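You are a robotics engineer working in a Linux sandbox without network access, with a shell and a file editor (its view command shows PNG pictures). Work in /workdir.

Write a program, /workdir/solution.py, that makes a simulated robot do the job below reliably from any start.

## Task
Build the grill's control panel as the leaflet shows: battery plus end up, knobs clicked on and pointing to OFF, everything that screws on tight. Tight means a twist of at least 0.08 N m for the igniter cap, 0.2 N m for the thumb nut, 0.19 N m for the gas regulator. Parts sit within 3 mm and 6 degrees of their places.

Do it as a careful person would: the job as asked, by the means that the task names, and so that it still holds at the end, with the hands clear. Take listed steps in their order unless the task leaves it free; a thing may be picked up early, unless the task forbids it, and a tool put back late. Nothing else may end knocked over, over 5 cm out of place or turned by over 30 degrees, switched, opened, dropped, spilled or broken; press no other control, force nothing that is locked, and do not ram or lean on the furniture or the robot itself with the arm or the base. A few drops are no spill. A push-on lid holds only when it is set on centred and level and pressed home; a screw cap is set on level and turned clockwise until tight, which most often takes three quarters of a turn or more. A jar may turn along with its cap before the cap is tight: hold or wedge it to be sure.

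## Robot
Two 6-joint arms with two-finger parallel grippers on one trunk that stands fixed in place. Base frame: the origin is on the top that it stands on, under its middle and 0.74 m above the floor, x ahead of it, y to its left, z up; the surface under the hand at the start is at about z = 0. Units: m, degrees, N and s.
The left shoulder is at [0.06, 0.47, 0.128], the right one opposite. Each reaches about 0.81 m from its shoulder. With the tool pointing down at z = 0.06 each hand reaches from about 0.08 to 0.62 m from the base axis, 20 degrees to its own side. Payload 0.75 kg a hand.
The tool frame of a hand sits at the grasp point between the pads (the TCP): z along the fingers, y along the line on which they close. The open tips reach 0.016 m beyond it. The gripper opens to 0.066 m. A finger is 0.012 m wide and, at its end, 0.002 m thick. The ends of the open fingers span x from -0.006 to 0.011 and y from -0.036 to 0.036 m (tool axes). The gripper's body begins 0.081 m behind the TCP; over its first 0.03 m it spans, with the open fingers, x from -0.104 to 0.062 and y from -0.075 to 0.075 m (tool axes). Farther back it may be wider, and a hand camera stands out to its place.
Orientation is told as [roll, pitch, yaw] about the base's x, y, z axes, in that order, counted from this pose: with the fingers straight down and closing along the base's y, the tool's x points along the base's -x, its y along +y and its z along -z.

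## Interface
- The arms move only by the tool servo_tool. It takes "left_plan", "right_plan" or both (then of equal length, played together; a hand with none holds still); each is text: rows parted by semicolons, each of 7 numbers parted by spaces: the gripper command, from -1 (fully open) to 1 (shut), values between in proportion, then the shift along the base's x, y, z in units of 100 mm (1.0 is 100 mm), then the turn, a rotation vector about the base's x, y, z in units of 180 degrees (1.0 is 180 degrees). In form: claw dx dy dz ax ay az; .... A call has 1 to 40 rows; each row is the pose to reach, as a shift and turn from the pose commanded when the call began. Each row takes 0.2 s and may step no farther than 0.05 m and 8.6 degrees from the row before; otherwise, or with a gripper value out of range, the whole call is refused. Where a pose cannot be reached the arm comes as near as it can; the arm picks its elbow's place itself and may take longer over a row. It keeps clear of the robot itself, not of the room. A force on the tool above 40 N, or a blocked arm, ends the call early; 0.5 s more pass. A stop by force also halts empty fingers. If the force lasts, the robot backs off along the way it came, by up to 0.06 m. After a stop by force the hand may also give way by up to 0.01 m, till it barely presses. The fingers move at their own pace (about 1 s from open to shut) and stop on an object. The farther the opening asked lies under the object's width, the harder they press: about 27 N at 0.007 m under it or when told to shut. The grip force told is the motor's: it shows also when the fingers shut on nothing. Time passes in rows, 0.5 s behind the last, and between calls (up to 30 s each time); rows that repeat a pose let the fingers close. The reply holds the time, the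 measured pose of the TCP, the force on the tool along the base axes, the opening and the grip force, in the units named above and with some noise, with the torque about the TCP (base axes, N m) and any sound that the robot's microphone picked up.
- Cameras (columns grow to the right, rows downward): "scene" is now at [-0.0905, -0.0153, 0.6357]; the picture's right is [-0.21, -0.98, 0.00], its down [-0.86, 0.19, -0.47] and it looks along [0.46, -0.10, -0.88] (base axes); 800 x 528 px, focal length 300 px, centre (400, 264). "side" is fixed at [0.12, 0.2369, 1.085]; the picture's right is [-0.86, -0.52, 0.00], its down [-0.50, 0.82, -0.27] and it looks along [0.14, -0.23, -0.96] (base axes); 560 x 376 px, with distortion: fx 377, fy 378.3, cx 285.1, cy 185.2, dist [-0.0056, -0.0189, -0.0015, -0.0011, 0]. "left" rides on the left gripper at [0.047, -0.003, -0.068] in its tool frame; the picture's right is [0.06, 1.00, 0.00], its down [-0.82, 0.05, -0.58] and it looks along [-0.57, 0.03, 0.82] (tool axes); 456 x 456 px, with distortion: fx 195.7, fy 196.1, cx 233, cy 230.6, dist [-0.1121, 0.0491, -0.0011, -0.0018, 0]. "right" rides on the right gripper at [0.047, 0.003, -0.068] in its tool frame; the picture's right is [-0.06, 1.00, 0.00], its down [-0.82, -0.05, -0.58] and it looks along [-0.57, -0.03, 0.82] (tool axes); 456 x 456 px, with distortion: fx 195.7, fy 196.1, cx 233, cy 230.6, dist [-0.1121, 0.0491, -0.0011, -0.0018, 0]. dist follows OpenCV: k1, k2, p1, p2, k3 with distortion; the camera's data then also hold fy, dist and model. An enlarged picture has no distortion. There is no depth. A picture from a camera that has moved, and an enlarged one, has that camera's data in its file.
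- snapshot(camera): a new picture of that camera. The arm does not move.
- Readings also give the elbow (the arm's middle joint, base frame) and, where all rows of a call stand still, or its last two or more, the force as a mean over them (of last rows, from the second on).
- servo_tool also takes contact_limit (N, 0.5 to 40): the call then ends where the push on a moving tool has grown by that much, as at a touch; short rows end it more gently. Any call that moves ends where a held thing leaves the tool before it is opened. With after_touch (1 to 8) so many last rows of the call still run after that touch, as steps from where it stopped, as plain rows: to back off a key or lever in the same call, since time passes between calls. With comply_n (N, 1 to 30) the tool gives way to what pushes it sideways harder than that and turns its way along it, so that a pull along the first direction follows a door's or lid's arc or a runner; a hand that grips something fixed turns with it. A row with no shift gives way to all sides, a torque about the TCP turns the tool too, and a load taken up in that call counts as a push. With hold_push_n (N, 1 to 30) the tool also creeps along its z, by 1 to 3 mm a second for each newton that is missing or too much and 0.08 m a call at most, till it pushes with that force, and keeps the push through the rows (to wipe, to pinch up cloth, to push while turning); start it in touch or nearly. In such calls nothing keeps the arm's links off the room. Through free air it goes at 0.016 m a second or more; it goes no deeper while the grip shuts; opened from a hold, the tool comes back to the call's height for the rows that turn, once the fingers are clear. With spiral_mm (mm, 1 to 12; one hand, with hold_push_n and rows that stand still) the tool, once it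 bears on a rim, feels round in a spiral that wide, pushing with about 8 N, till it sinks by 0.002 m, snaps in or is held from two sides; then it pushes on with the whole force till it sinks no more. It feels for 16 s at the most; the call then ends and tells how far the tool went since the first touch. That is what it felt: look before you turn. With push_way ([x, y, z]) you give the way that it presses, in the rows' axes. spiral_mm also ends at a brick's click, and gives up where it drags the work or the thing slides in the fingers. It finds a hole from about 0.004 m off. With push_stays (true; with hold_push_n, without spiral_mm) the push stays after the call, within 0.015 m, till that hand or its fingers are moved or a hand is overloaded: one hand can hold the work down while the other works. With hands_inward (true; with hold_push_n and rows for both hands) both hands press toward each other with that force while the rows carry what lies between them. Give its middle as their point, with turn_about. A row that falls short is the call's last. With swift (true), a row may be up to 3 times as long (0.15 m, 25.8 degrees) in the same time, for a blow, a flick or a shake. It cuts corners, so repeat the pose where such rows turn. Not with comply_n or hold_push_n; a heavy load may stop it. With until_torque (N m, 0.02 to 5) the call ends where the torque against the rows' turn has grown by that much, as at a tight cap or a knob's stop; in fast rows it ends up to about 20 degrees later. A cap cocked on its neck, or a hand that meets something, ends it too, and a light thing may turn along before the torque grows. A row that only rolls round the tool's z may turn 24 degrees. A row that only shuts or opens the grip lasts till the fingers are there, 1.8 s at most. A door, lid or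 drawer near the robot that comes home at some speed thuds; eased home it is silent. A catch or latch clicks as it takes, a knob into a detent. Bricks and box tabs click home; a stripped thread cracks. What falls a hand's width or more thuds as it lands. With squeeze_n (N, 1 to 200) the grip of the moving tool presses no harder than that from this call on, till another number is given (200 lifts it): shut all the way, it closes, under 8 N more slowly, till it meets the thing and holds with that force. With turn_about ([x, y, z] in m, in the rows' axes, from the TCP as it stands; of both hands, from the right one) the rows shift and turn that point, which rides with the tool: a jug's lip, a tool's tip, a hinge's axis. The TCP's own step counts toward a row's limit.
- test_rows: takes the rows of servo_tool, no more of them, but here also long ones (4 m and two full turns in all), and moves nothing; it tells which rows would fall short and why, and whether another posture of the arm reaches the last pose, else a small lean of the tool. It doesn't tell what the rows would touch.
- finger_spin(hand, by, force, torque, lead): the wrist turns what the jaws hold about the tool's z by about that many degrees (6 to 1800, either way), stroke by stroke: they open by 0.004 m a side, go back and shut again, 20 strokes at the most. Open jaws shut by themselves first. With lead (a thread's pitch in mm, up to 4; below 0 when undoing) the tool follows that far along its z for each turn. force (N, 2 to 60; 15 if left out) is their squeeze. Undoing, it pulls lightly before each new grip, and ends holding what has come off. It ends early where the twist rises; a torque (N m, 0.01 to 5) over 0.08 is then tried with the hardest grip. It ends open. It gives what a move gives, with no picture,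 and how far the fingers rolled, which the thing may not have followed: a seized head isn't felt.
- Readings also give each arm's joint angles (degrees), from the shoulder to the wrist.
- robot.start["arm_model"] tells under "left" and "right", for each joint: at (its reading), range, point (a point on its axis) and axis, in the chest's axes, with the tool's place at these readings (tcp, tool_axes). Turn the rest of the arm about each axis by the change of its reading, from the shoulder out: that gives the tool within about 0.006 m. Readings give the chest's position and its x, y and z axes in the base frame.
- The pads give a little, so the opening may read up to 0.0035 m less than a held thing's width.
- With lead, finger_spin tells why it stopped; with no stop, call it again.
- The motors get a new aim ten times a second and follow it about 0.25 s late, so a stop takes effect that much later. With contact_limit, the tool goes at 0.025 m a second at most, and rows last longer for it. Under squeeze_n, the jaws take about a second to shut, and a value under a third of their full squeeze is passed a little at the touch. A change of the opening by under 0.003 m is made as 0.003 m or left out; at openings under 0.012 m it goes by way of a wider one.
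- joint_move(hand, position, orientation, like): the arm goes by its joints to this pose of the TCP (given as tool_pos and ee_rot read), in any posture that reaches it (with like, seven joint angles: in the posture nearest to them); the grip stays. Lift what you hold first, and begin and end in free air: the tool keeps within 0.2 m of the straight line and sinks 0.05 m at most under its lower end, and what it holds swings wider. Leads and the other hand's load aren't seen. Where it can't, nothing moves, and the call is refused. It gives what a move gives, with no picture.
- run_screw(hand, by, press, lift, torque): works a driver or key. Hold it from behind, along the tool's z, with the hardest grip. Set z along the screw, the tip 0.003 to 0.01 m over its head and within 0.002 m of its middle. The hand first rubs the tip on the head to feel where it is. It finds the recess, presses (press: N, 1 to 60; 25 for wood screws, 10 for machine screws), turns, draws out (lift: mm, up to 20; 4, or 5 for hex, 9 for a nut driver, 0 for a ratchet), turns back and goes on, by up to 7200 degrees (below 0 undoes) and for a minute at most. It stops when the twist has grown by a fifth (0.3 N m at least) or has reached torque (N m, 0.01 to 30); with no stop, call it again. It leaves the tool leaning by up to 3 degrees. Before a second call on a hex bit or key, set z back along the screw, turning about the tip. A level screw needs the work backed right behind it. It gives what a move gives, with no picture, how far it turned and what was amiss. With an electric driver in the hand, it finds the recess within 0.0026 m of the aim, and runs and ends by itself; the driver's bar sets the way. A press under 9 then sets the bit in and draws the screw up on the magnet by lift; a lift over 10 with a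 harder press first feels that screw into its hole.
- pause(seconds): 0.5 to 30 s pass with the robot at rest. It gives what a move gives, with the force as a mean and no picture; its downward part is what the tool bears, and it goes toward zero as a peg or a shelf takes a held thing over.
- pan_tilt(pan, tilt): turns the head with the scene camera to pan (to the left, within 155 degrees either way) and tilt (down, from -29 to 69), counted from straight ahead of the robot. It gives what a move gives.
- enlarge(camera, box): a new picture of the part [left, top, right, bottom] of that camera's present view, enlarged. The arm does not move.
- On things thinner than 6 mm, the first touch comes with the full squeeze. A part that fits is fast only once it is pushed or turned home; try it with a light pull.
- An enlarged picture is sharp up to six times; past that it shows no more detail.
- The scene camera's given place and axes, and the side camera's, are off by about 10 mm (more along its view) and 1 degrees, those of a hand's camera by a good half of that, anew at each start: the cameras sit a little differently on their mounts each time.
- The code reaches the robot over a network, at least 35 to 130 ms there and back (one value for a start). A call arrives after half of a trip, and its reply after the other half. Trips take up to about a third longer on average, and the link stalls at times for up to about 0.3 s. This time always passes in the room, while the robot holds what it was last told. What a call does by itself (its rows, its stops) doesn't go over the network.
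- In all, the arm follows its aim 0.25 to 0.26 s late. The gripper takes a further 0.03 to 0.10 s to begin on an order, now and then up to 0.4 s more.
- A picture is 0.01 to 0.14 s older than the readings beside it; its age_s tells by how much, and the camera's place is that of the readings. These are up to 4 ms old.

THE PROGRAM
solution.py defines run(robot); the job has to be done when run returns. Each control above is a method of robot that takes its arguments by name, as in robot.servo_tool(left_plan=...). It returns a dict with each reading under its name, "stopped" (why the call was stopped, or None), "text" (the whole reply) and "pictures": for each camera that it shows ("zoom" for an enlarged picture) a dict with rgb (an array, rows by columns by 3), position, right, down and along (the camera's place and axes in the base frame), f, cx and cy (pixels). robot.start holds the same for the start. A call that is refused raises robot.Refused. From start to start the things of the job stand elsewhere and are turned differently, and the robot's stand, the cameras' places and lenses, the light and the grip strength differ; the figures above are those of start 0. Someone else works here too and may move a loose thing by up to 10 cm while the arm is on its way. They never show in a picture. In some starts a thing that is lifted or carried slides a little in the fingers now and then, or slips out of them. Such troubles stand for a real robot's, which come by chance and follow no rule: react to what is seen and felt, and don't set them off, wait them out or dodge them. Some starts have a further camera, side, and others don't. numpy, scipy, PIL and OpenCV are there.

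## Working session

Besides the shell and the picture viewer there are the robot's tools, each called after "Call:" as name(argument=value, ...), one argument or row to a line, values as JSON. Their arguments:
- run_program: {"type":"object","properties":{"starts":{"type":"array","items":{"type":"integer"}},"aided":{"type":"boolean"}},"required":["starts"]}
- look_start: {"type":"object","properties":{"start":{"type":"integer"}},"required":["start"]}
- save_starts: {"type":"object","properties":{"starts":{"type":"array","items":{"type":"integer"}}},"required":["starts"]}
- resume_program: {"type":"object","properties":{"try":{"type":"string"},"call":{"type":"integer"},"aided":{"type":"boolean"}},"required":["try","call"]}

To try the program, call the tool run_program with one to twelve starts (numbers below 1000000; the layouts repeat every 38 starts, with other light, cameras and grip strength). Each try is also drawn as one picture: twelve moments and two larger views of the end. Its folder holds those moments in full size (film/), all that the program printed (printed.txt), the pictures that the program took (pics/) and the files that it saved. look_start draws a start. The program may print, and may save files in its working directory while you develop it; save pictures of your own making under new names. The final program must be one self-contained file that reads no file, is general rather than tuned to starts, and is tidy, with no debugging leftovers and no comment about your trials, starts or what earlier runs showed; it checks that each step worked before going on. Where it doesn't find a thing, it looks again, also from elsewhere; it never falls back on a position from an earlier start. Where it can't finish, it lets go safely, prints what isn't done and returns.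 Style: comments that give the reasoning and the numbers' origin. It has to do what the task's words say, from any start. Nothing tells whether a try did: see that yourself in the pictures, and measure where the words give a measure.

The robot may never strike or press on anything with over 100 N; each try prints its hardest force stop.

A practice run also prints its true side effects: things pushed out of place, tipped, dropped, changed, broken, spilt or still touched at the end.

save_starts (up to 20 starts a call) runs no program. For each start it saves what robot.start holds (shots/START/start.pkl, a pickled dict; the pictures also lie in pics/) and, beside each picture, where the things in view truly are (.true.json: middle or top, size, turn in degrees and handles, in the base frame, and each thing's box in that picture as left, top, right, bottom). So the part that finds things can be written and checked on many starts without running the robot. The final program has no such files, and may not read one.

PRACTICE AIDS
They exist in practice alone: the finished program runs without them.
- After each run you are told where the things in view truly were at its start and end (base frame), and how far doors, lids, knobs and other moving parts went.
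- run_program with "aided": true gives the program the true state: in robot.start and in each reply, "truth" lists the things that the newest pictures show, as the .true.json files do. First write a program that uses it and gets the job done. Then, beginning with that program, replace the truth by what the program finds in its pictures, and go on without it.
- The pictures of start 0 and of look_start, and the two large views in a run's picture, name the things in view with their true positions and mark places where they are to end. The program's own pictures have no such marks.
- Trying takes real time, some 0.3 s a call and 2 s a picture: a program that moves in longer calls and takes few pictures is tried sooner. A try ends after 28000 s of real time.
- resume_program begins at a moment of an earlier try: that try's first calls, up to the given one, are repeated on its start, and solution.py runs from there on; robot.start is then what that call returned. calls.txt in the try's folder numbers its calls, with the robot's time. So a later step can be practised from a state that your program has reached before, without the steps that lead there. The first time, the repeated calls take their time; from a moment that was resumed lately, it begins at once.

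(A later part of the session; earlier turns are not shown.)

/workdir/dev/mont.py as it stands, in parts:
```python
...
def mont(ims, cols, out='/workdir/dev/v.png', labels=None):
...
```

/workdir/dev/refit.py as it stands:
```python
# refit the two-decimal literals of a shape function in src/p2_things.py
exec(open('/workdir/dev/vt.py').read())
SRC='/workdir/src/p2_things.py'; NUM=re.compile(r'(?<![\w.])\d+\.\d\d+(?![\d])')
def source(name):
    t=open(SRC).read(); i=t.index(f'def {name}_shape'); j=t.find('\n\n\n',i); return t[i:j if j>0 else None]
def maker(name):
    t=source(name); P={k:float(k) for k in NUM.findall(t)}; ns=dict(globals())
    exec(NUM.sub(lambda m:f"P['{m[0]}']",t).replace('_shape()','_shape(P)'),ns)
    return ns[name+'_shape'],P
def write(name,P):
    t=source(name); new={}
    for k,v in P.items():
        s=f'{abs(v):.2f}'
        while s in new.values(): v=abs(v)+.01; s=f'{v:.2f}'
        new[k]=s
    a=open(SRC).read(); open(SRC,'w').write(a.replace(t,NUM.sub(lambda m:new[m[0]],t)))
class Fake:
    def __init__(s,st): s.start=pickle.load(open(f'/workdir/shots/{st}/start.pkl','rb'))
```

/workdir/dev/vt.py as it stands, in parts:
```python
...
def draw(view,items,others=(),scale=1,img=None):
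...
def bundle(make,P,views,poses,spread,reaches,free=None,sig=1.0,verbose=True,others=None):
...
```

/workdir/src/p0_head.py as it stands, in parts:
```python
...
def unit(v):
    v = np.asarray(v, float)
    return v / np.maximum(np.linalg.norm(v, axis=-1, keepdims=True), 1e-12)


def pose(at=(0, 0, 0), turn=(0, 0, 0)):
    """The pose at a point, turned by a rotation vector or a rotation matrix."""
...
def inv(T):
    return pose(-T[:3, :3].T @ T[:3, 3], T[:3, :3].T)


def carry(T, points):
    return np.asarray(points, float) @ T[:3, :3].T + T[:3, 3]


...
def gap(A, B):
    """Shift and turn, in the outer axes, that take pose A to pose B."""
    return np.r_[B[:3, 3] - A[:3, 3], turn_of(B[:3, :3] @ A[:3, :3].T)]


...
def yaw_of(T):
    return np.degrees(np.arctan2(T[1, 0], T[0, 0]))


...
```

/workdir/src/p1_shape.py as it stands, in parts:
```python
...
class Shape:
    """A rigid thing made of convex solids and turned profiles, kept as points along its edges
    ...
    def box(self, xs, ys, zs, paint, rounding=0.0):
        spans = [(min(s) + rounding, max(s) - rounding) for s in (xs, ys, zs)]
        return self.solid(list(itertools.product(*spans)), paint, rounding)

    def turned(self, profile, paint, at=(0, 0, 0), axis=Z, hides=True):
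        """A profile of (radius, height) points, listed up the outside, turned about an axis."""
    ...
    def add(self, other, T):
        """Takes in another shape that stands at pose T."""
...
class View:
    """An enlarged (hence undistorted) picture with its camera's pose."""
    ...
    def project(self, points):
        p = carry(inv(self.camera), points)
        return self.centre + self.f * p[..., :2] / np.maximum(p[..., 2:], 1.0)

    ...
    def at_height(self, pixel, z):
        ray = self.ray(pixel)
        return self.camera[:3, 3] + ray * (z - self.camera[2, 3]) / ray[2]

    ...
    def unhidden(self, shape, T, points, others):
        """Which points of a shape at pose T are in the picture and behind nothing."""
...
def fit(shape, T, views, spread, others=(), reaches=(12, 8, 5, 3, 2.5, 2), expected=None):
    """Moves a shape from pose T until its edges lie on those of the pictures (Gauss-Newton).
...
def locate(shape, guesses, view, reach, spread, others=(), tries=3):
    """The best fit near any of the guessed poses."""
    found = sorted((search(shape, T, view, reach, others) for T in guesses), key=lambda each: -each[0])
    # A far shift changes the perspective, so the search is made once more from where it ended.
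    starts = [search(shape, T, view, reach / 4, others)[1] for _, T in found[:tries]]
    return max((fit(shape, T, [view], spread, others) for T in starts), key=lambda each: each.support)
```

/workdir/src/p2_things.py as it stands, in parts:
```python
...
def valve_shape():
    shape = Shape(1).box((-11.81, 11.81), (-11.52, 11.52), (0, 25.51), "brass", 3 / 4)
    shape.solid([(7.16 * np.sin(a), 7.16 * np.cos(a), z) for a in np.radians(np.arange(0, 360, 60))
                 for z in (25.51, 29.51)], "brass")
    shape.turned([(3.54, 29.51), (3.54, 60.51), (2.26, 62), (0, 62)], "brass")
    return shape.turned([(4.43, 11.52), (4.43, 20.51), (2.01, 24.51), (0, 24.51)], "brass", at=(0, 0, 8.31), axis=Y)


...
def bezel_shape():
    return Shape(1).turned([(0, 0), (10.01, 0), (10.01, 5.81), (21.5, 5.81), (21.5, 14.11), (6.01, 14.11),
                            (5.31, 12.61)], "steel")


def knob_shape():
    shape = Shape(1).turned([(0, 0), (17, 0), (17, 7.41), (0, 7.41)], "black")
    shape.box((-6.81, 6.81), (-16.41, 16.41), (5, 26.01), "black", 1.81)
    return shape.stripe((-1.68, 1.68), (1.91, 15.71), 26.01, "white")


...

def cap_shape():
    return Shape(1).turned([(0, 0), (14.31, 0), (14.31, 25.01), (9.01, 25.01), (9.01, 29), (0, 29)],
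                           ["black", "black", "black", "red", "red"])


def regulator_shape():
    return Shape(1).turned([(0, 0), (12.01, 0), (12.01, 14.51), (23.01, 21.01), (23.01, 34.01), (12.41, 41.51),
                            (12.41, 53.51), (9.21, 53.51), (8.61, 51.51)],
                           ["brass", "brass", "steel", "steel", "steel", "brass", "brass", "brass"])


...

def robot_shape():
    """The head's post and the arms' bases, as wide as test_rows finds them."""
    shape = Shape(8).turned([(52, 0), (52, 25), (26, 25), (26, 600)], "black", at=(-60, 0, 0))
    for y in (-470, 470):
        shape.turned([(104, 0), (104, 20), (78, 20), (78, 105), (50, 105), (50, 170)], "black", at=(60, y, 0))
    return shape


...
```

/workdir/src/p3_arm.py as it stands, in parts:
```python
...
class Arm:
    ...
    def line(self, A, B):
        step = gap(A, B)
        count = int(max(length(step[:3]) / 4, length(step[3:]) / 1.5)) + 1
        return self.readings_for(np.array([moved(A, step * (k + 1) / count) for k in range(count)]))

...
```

View /workdir/dev/v.png

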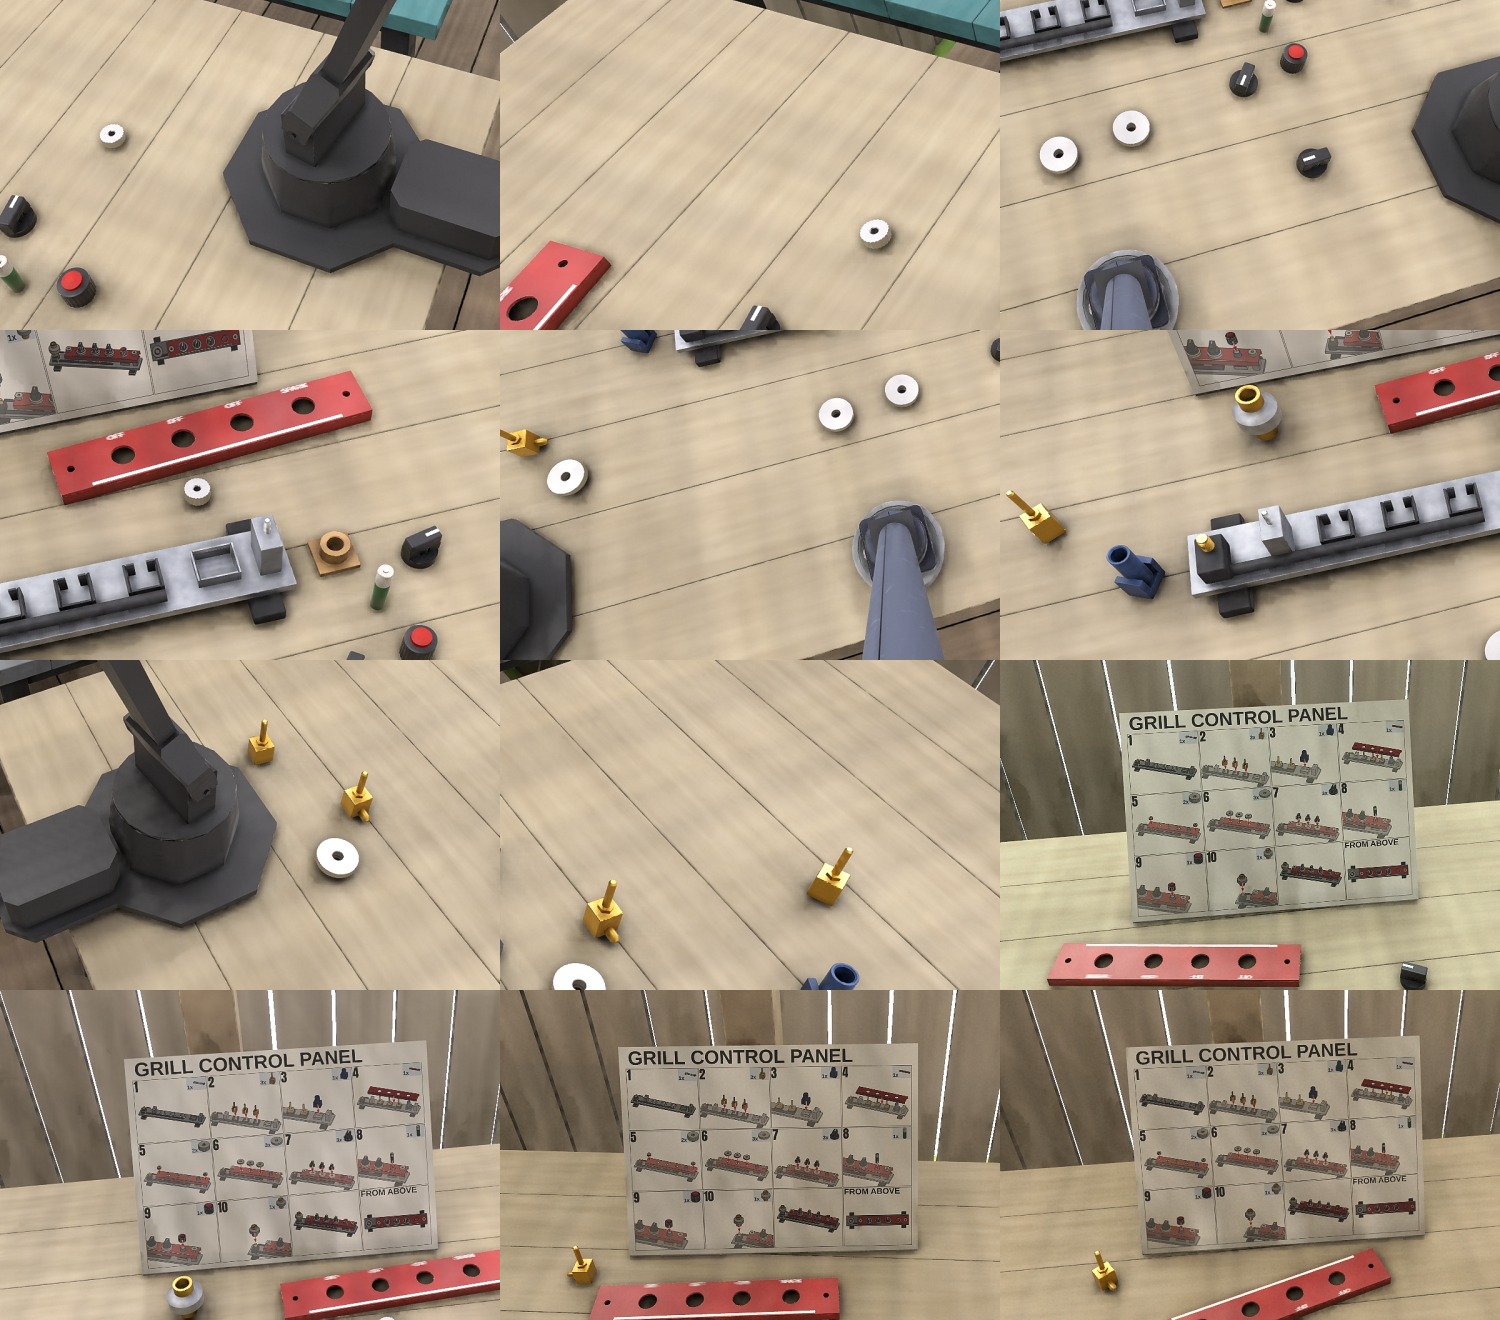

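```bash
cd /workdir && cat > dev/t12.py <<'E'
exec(open('/workdir/dev/refit.py').read())
C={0:((1000,660),[(1119,713),(1409,700),(1418,899),(1133,922)]),3:((0,990),[(124,1059),(426,1041),(438,1248),(142,1274)]),4:((500,990),[(618,1047),(917,1044),(918,1252),(629,1256)]),6:((1000,990),[(1126,1048),(1418,1037),(1424,1233),(1143,1253)])}
for s,(o,c) in C.items():
    d=pickle.load(open(f'/workdir/runs/014_start{s}/data.pkl','rb')); v=View(d['board'],d['board']['camera']); px=(np.array(c)-o+.5)*1.6-.5
    def pts(x):
        T=d['M']@pose((x[0],x[1],0),Z*x[2]); up=np.array([0,np.sin(np.radians(x[5])),np.cos(np.radians(x[5]))])*x[4]
        return carry(T,[-X*x[3]/2+up,X*x[3]/2+up,X*x[3]/2,-X*x[3]/2])
    r=least_squares(lambda x:(v.project(pts(x))-px).ravel(),[0,260,0,380,280,20]); print(s,r.x,r.fun.std())
    if s==4:
        H=cv2.getPerspectiveTransform(v.project(pts(r.x)).astype(np.float32),np.float32([(0,0),(r.x[3],0),(r.x[3],r.x[4]),(0,r.x[4])])*3)
        cv2.imwrite('/workdir/dev/v.png',cv2.warpPerspective(v.rgb[...,::-1],H,(int(r.x[3]*3),int(r.x[4]*3)),flags=cv2.INTER_CUBIC))
E
python3 dev/t12.py
```

```text
0 [ 13.16 267.6   -3.35 419.31 300.43  28.89] 0.35450572521324347
3 [ 26.68 236.73   0.47 422.38 300.74  30.29] 0.2138061996753263
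4 [  0.85 254.9    3.73 420.89 301.93  30.59] 0.6130669085013521
6 [ 19.57 263.13  -1.78 419.4  298.63  29.71] 0.5124738433981048
```

View /workdir/dev/v.png

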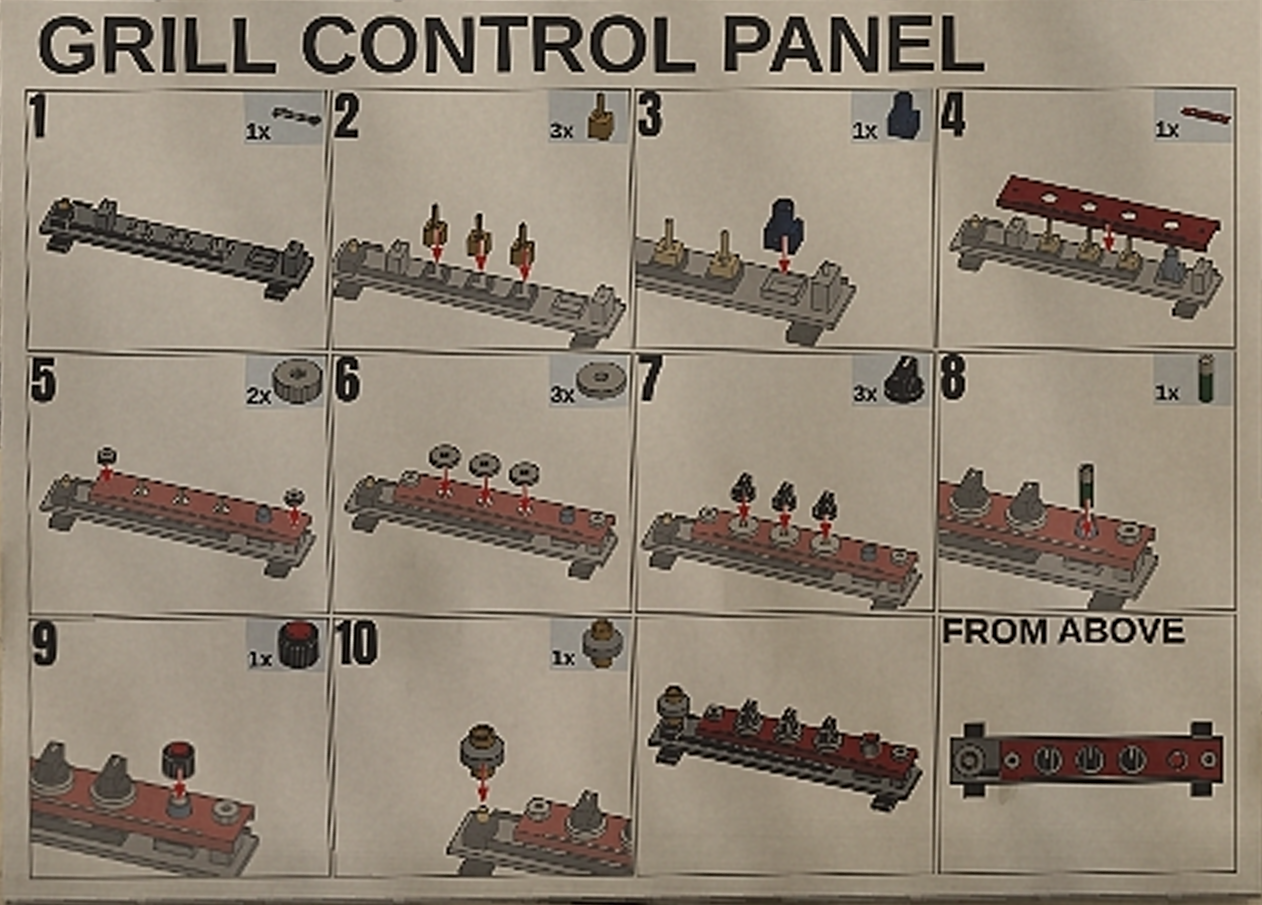

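```bash
cd /workdir && python3 - <<'E'
s=open('src/p2_things.py').read()
s=s.replace('''def robot_shape():''','''def leaflet_shape():
    """The leaflet leans back by 30 degrees; its origin is the middle of its foot."""
    sheet = Shape(5).box((-210, 210), (0, 300), (-3, 0), "paper")
    for x in np.linspace(-201, 201, 5):
        sheet.line([(x, 9, 0), (x, 270, 0)], Z)
    for y in np.linspace(9, 270, 4):
        sheet.line([(-201, y, 0), (201, y, 0)], Z)
    return Shape().add(sheet, pose(turn=X * 60))


def robot_shape():''')
open('src/p2_things.py','w').write(s)
E
cat > dev/t13.py <<'E'
exec(open('/workdir/dev/refit.py').read())
NAME={'gas valve':'valve','knob bezel':'bezel','burner knob':'knob','thumb nut':'nut','spark igniter':'igniter','igniter battery':'battery','front panel':'panel','igniter cap':'cap','gas regulator':'regulator'}
L=leaflet_shape(); out={}; ims=[]
S={n:globals()[n+'_shape']() for n in NAME.values()}
for s in range(8):
    d=pickle.load(open(f'/workdir/runs/014_start{s}/data.pkl','rb')); v=View(d['board'],d['board']['camera'])
    f=locate(L,[d['M']@pose((0,250,0),Z*a) for a in range(-30,31,2)],v,120,(20,20,3,1,1,4)); print(s,'board',round(f.support,2),gap(pose(),inv(d['M'])@f.T))
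    for t,z in d['zooms']:
        n=NAME[t['name']]; v=View(z,z['camera']); T=pose((t['centre'][0]*1000,t['centre'][1]*1000,0),Z*t['yaw'])
        if n=='valve': T=T@pose((0,-6.3,0))
        f=locate(S[n],[T],v,15,(10,10,1,.5,.5,5)); out.setdefault(n,[]).append((s,z,f.T,f.support,gap(T,f.T)))
for n,o in out.items():
    print(n,len(o),'sup',np.percentile([x[3] for x in o],[0,10,50,90]),'mean',np.mean([x[4] for x in o],0),'sd',np.std([x[4] for x in o],0))
    for x in sorted(o,key=lambda x:x[3])[len(o)//2:][:2]:
        v=View(x[1],x[1]['camera']); im=draw(v,[(S[n],x[2])],scale=2); c=(v.project(carry(x[2],(0,0,20)))*2).astype(int)
        if n=='panel': ims.append(cv2.resize(im[200:-200],(800,328)));ims.append(ims[-1][:,400:]);ims[-2]=ims[-2][:,:400]
        else: ims.append(np.pad(im,((200,200),(200,200),(0,0)))[c[1]+36:c[1]+364,c[0]:c[0]+400])
mont(ims,4); pickle.dump(out,open('/workdir/dev/zoomfits.pkl','wb'))
E
python3 dev/t13.py
```

```text
0 board 0.96 [ 11.33 265.39   3.25  -0.08  -0.33  -3.7 ]
1 board 0.97 [-67.32 274.29   3.54  -0.18  -0.29   2.5 ]
2 board 0.96 [103.28 218.09   0.93  -0.6    0.02   4.83]
3 board 0.96 [ 27.37 232.09   4.62  -0.29   0.12   0.73]
4 board 0.95 [  0.67 255.88   2.98  -0.43  -0.01   4.  ]
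5 board 0.97 [101.96 218.94   4.59  -0.23  -0.37  -0.68]
6 board 0.96 [ 18.1  257.41   4.21  -0.12  -0.23  -2.21]
7 board 0.95 [117.36 258.56   3.91  -0.16  -0.54   1.26]
valve 24 sup [0.71 0.73 0.79 0.86] mean [ 0.73  1.81 -0.35  0.21 -0.33 -0.12] sd [2.53 3.51 0.07 0.27 0.24 1.77]
bezel 25 sup [0.53 0.6  0.66 0.84] mean [ 0.5   2.38 -0.43  0.    0.14 -0.01] sd [2.3  3.8  0.14 0.26 0.19 0.03]
igniter 8 sup [0.8  0.8  0.84 0.91] mean [ 0.97  0.06 -0.78  0.13 -0.11  0.33] sd [1.8  4.96 0.15 0.1  0.15 0.41]
battery 8 sup [0.77 0.77 0.82 0.85] mean [ 0.4   0.8  -0.17 -0.17 -0.29 -0.  ] sd [1.98 3.1  0.05 0.13 0.07 0.01]
panel 8 sup [0.86 0.87 0.92 0.95] mean [-0.55 -0.07 -0.84  0.01  0.81 -0.06] sd [1.84 3.04 0.13 0.19 0.27 0.75]
knob 24 sup [0.77 0.83 0.91 0.94] mean [ 0.82 -0.92 -0.43 -0.08 -0.02 -0.1 ] sd [2.13 3.15 0.13 0.1  0.08 0.75]
nut 16 sup [0.76 0.82 0.88 0.93] mean [ 0.48 -1.53 -0.22  0.02  0.04 -0.  ] sd [2.44 3.17 0.06 0.03 0.02 0.  ]
cap 8 sup [0.85 0.85 0.88 0.91] mean [-1.18  0.5  -0.05  0.11  0.05  0.  ] sd [3.03 4.28 0.09 0.14 0.13 0.  ]
```

View /workdir/dev/v.png

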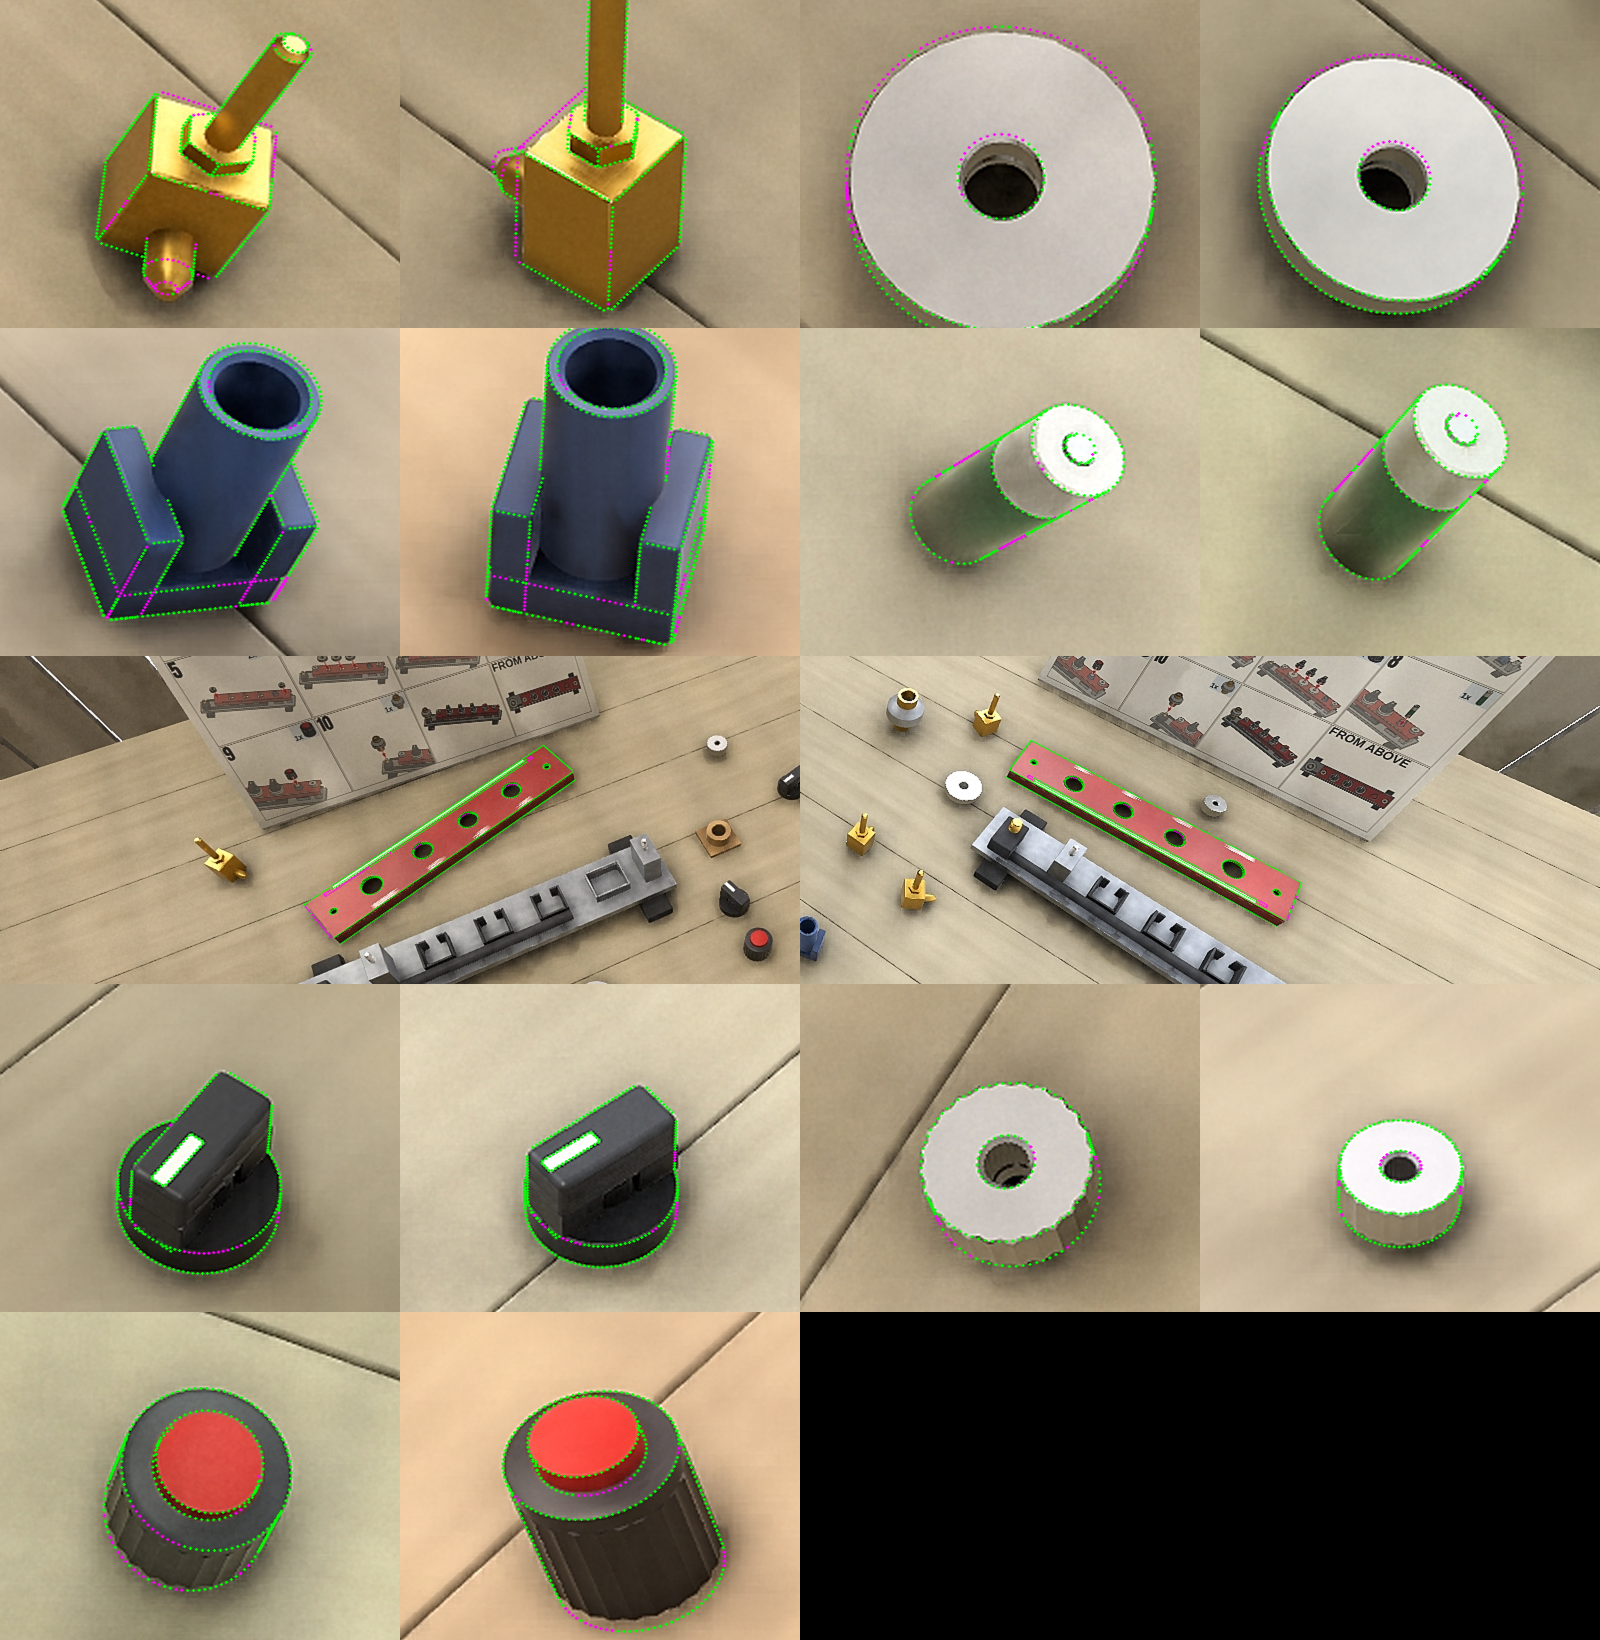

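```bash
cd /workdir && python3 - <<'E'
s=open('src/p2_things.py').read()
s=s.replace('''box((-11.81, 11.81), (-11.52, 11.52), (0, 25.51), "brass", 3 / 4)''','''box((-11.81, 11.81), (-10.92, 10.92), (0, 25.51), "brass", 3 / 4)''')
s=s.replace('''[(4.43, 11.52), (4.43, 20.51), (2.01, 24.51), (0, 24.51)]''','''[(4.43, 10.92), (4.43, 20.51), (2.01, 24.51), (0, 24.51)]''')
s=s.replace('''(21.5, 5.81), (21.5, 14.11)''','''(21.01, 5.81), (21.01, 14.11)''')
s=s.replace('''(17, 0), (17, 7.41)''','''(17.01, 0), (17.01, 7.41)''')
s=s.replace('''(9.01, 29), (0, 29)''','''(9.01, 29.01), (0, 29.01)''')
open('src/p2_things.py','w').write(s)
E
cat > dev/t14.py <<'E'
exec(open('/workdir/dev/refit.py').read())
out=pickle.load(open('/workdir/dev/zoomfits.pkl','rb')); ims=[]
for n in sys.argv[1:]:
    mk,P=maker(n); o=out[n]; print(n)
    views=[[View(x[1],x[1]['camera'])] for x in o]; poses=[pose(v[0].at_height(v[0].project(x[2][:3,3]),0),Z*yaw_of(x[2])) for x,v in zip(o,views)]
    P,poses=bundle(mk,P,views,poses,[10,10,.3,.3,.3,5],(8,6,5,4,3,2,2),sig=1.5)
    write(n,P)
    for k in (0,3):
        v=views[k][0]; im=draw(v,[(mk(P),poses[k])],scale=2); c=(v.project(carry(poses[k],(0,0,20)))*2).astype(int)
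        ims.append(np.pad(im,((200,200),(200,200),(0,0)))[c[1]+36:c[1]+364,c[0]:c[0]+400])
mont(ims,4)
E
cp src/p2_things.py dev/p2_backup.py; python3 dev/t14.py valve bezel igniter battery knob nut cap
```

```text
valve
11.81=11.57, 10.92=10.51, 25.51=25.68, 7.16=6.88, 29.51=29.84, 3.54=3.39, 60.51=60.30, 2.26=2.05, 4.43=4.39, 20.51=20.93, 2.01=1.88, 24.51=24.78, 8.31=7.53
support [0.96 0.95 0.96 0.95 0.9  0.93 0.94 0.91 0.89 0.93 0.93 0.96 0.91 0.91 0.93 0.91 0.89 0.93 0.91 0.95 0.95 0.92 0.92 0.91]
bezel
10.01=10.01(±1.5), 5.81=5.86(±1.0), 21.01=21.07, 14.11=13.90(±1.0), 6.01=5.71, 5.31=5.31(±1.5), 12.61=12.61(±1.5)
support [0.97 0.98 0.96 0.94 0.97 0.98 0.97 0.98 0.94 0.93 0.97 0.97 0.98 0.98 0.97 0.95 0.97 0.97 0.97 0.97 0.99 0.97 0.97 0.97 0.96]
igniter
12.91=12.74, 8.51=9.99(±0.2), 9.11=8.96, 25.51=25.28, 10.44=10.28, 51.61=51.35(±0.2), 8.75=8.56, 7.75=7.75(±1.5), 49.61=49.61(±1.5)
support [0.92 0.81 0.91 0.87 0.93 0.9  0.84 0.84]
battery
6.93=6.86, 33.51=33.24(±0.2), 49.01=48.14(±0.2), 2.21=2.27
support [0.87 0.86 0.84 0.78 0.78 0.83 0.91 0.84]
knob
17.01=16.85, 7.41=7.18, 6.81=7.01, 16.41=16.38, 26.01=25.74, 1.81=2.50(±0.2), 1.68=1.70, 1.91=1.87, 15.71=15.58
support [0.94 0.92 0.92 0.94 0.95 0.91 0.81 0.87 0.87 0.88 0.89 0.89 0.91 0.85 0.86 0.87 0.96 0.9  0.92 0.9  0.88 0.87 0.92 0.92]
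nut
7.01=8.48(±0.7), 4.31=4.37(±0.8), 12.31=12.16, 14.81=14.34(±0.8), 4.14=4.00, 3.41=3.41(±1.5), 13.81=13.81(±1.5)
support [0.91 0.92 0.89 0.93 0.91 0.88 0.88 0.87 0.93 0.88 0.83 0.91 0.86 0.94 0.87 0.89]
cap
14.31=14.40, 25.01=22.60, 9.01=8.96, 29.01=26.59
support [0.93 0.99 0.97 0.98 0.96 0.98 0.98 0.98]
```

```bash
cd /workdir && python3 - <<'E'
s=open('src/p2_things.py').read()
i=s.index('def cap_shape'); j=s.index('def regulator_shape')
s=s[:i]+'''def cap_shape():
    return Shape(1).turned([(0, 2.41), (14.40, 2.41), (14.40, 25.01), (8.96, 25.01), (8.96, 29), (0, 29)],
                           ["black", "black", "black", "red", "red"])


'''+s[j:]
open('src/p2_things.py','w').write(s)
E
cat > dev/t15.py <<'E'
exec(open('/workdir/dev/refit.py').read())
out=pickle.load(open('/workdir/dev/zoomfits.pkl','rb')); st={}
def tint(rgb):
    r,g,b=np.moveaxis(np.log(np.asarray(rgb,float)+6),-1,0); return np.stack([r-b,g-(r+b)/2,(r+g+b)/3],-1)
tab={}
for s in range(8):
    d=pickle.load(open(f'/workdir/runs/014_start{s}/data.pkl','rb'))
    m=np.array([np.median(t['rgb'][150:400,200:600].reshape(-1,3),0) for t in d['tiles']]); tab[s]=tint(np.median(m,0)); print(s,np.median(m,0),tint(m).std(0),tab[s])
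for n,o in out.items():
    S=globals()[n+'_shape']()
    for s,z,T,_,_ in o:
        v=View(z,z['camera']); T=fit(S,T,[v],(10,10,1,.5,.5,5)).T
        p,nr=S.faces[:,:3],S.faces[:,3:]; eye=carry(inv(T),v.camera[:3,3])
        ix=np.flatnonzero((unit(eye-p)*nr).sum(1)>.3); ix=ix[v.unhidden(S,T,p[ix],())]
        px=np.round(v.project(carry(T,p[ix]))).astype(int); c=tint(v.smooth[px[:,1],px[:,0]])-tab[s]
        for k,i in enumerate(ix): st.setdefault((n,S.paint[i],'top' if nr[i,2]>.7 else 'side'),[]).append(c[k])
for k,c in sorted(st.items()): print(k,len(c),*np.percentile(c,[5,50,95],axis=0).T)
E
python3 dev/t15.py
```

```text
0 [200.  190.  155.5] [0.1  0.02 0.34] [0.24 0.07 5.23]
1 [200.5 185.5 159. ] [0.1  0.02 0.37] [0.22 0.04 5.23]
2 [238.5 202.  161. ] [0.1  0.03 0.3 ] [0.38 0.03 5.32]
3 [200.5 184.  158.5] [0.09 0.02 0.31] [0.23 0.03 5.23]
4 [178.5 160.5 131.5] [0.12 0.03 0.31] [0.29 0.04 5.09]
5 [169.5 156.5 128.5] [0.11 0.06 0.37] [0.27 0.06 5.05]
6 [182. 160. 128.] [0.1  0.02 0.3 ] [0.34 0.04 5.08]
7 [157.5 145.  123. ] [0.11 0.02 0.3 ] [0.24 0.04 4.99]
('battery', 'green', 'side') 748 [-0.12 -0.01  0.07] [0.06 0.18 0.34] [-1.19 -0.9  -0.56]
('battery', 'white', 'side') 379 [-0.14 -0.06 -0.  ] [-0.03 -0.01  0.01] [-0.37 -0.24 -0.02]
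('battery', 'white', 'top') 395 [-0.29 -0.21 -0.17] [-0.05 -0.03 -0.01] [0.18 0.31 0.42]
('bezel', 'steel', 'side') 1480 [-0.1   0.05  0.1 ] [-0.02  0.02  0.03] [-0.55 -0.43 -0.21]
('bezel', 'steel', 'top') 8350 [-0.3  -0.24 -0.22] [-0.05 -0.04 -0.01] [0.14 0.31 0.44]
('cap', 'black', 'side') 1207 [-0.07  0.    0.07] [-0.03 -0.01  0.02] [-1.58 -1.32 -1.  ]
('cap', 'black', 'top') 788 [-0.28 -0.24  0.37] [-0.33 -0.06 -0.04] [-0.97 -0.73 -0.47]
('cap', 'red', 'side') 130 [0.6  1.05 1.35] [-0.69 -0.59 -0.42] [-1.59 -1.29 -1.  ]
('cap', 'red', 'top') 592 [0.8  0.91 1.  ] [-0.58 -0.54 -0.5 ] [-0.63 -0.53 -0.43]
('igniter', 'blue', 'side') 2990 [-0.86 -0.68 -0.39] [-0.12 -0.1  -0.06] [-1.61 -1.09 -0.79]
('igniter', 'blue', 'top') 851 [-0.92 -0.72 -0.58] [-0.12 -0.1  -0.09] [-1.83 -0.5  -0.21]
('knob', 'black', 'side') 3736 [-0.19 -0.05  0.08] [-0.06 -0.02  0.02] [-1.98 -1.4  -1.05]
('knob', 'black', 'top') 3866 [-0.29 -0.26 -0.15] [-0.07 -0.06 -0.03] [-1.72 -0.8   0.06]
('knob', 'white', 'top') 336 [-0.31 -0.26 -0.22] [-0.05 -0.04 -0.01] [0.21 0.34 0.5 ]
('nut', 'steel', 'side') 840 [-0.11  0.06  0.1 ] [-0.02  0.02  0.03] [-0.56 -0.44 -0.18]
('nut', 'steel', 'top') 1584 [-0.3  -0.24 -0.22] [-0.05 -0.04 -0.01] [-0.02  0.3   0.44]
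('panel', 'red', 'side') 243 [0.39 0.69 0.91] [-0.5  -0.4  -0.26] [-2.01 -1.47 -0.8 ]
('panel', 'red', 'top') 2400 [0.19 0.44 0.67] [-0.46 -0.36 -0.25] [-0.56 -0.33 -0.03]
('panel', 'white', 'top') 1120 [-0.12  0.04  0.37] [-0.31 -0.17 -0.09] [-0.32 -0.    0.22]
('valve', 'brass', 'side') 5653 [0.71 1.09 1.72] [0.17 0.29 0.5 ] [-1.19 -0.84 -0.6 ]
('valve', 'brass', 'top') 2629 [0.01 0.67 1.07] [0.09 0.24 0.3 ] [-0.68 -0.03  0.26]
```

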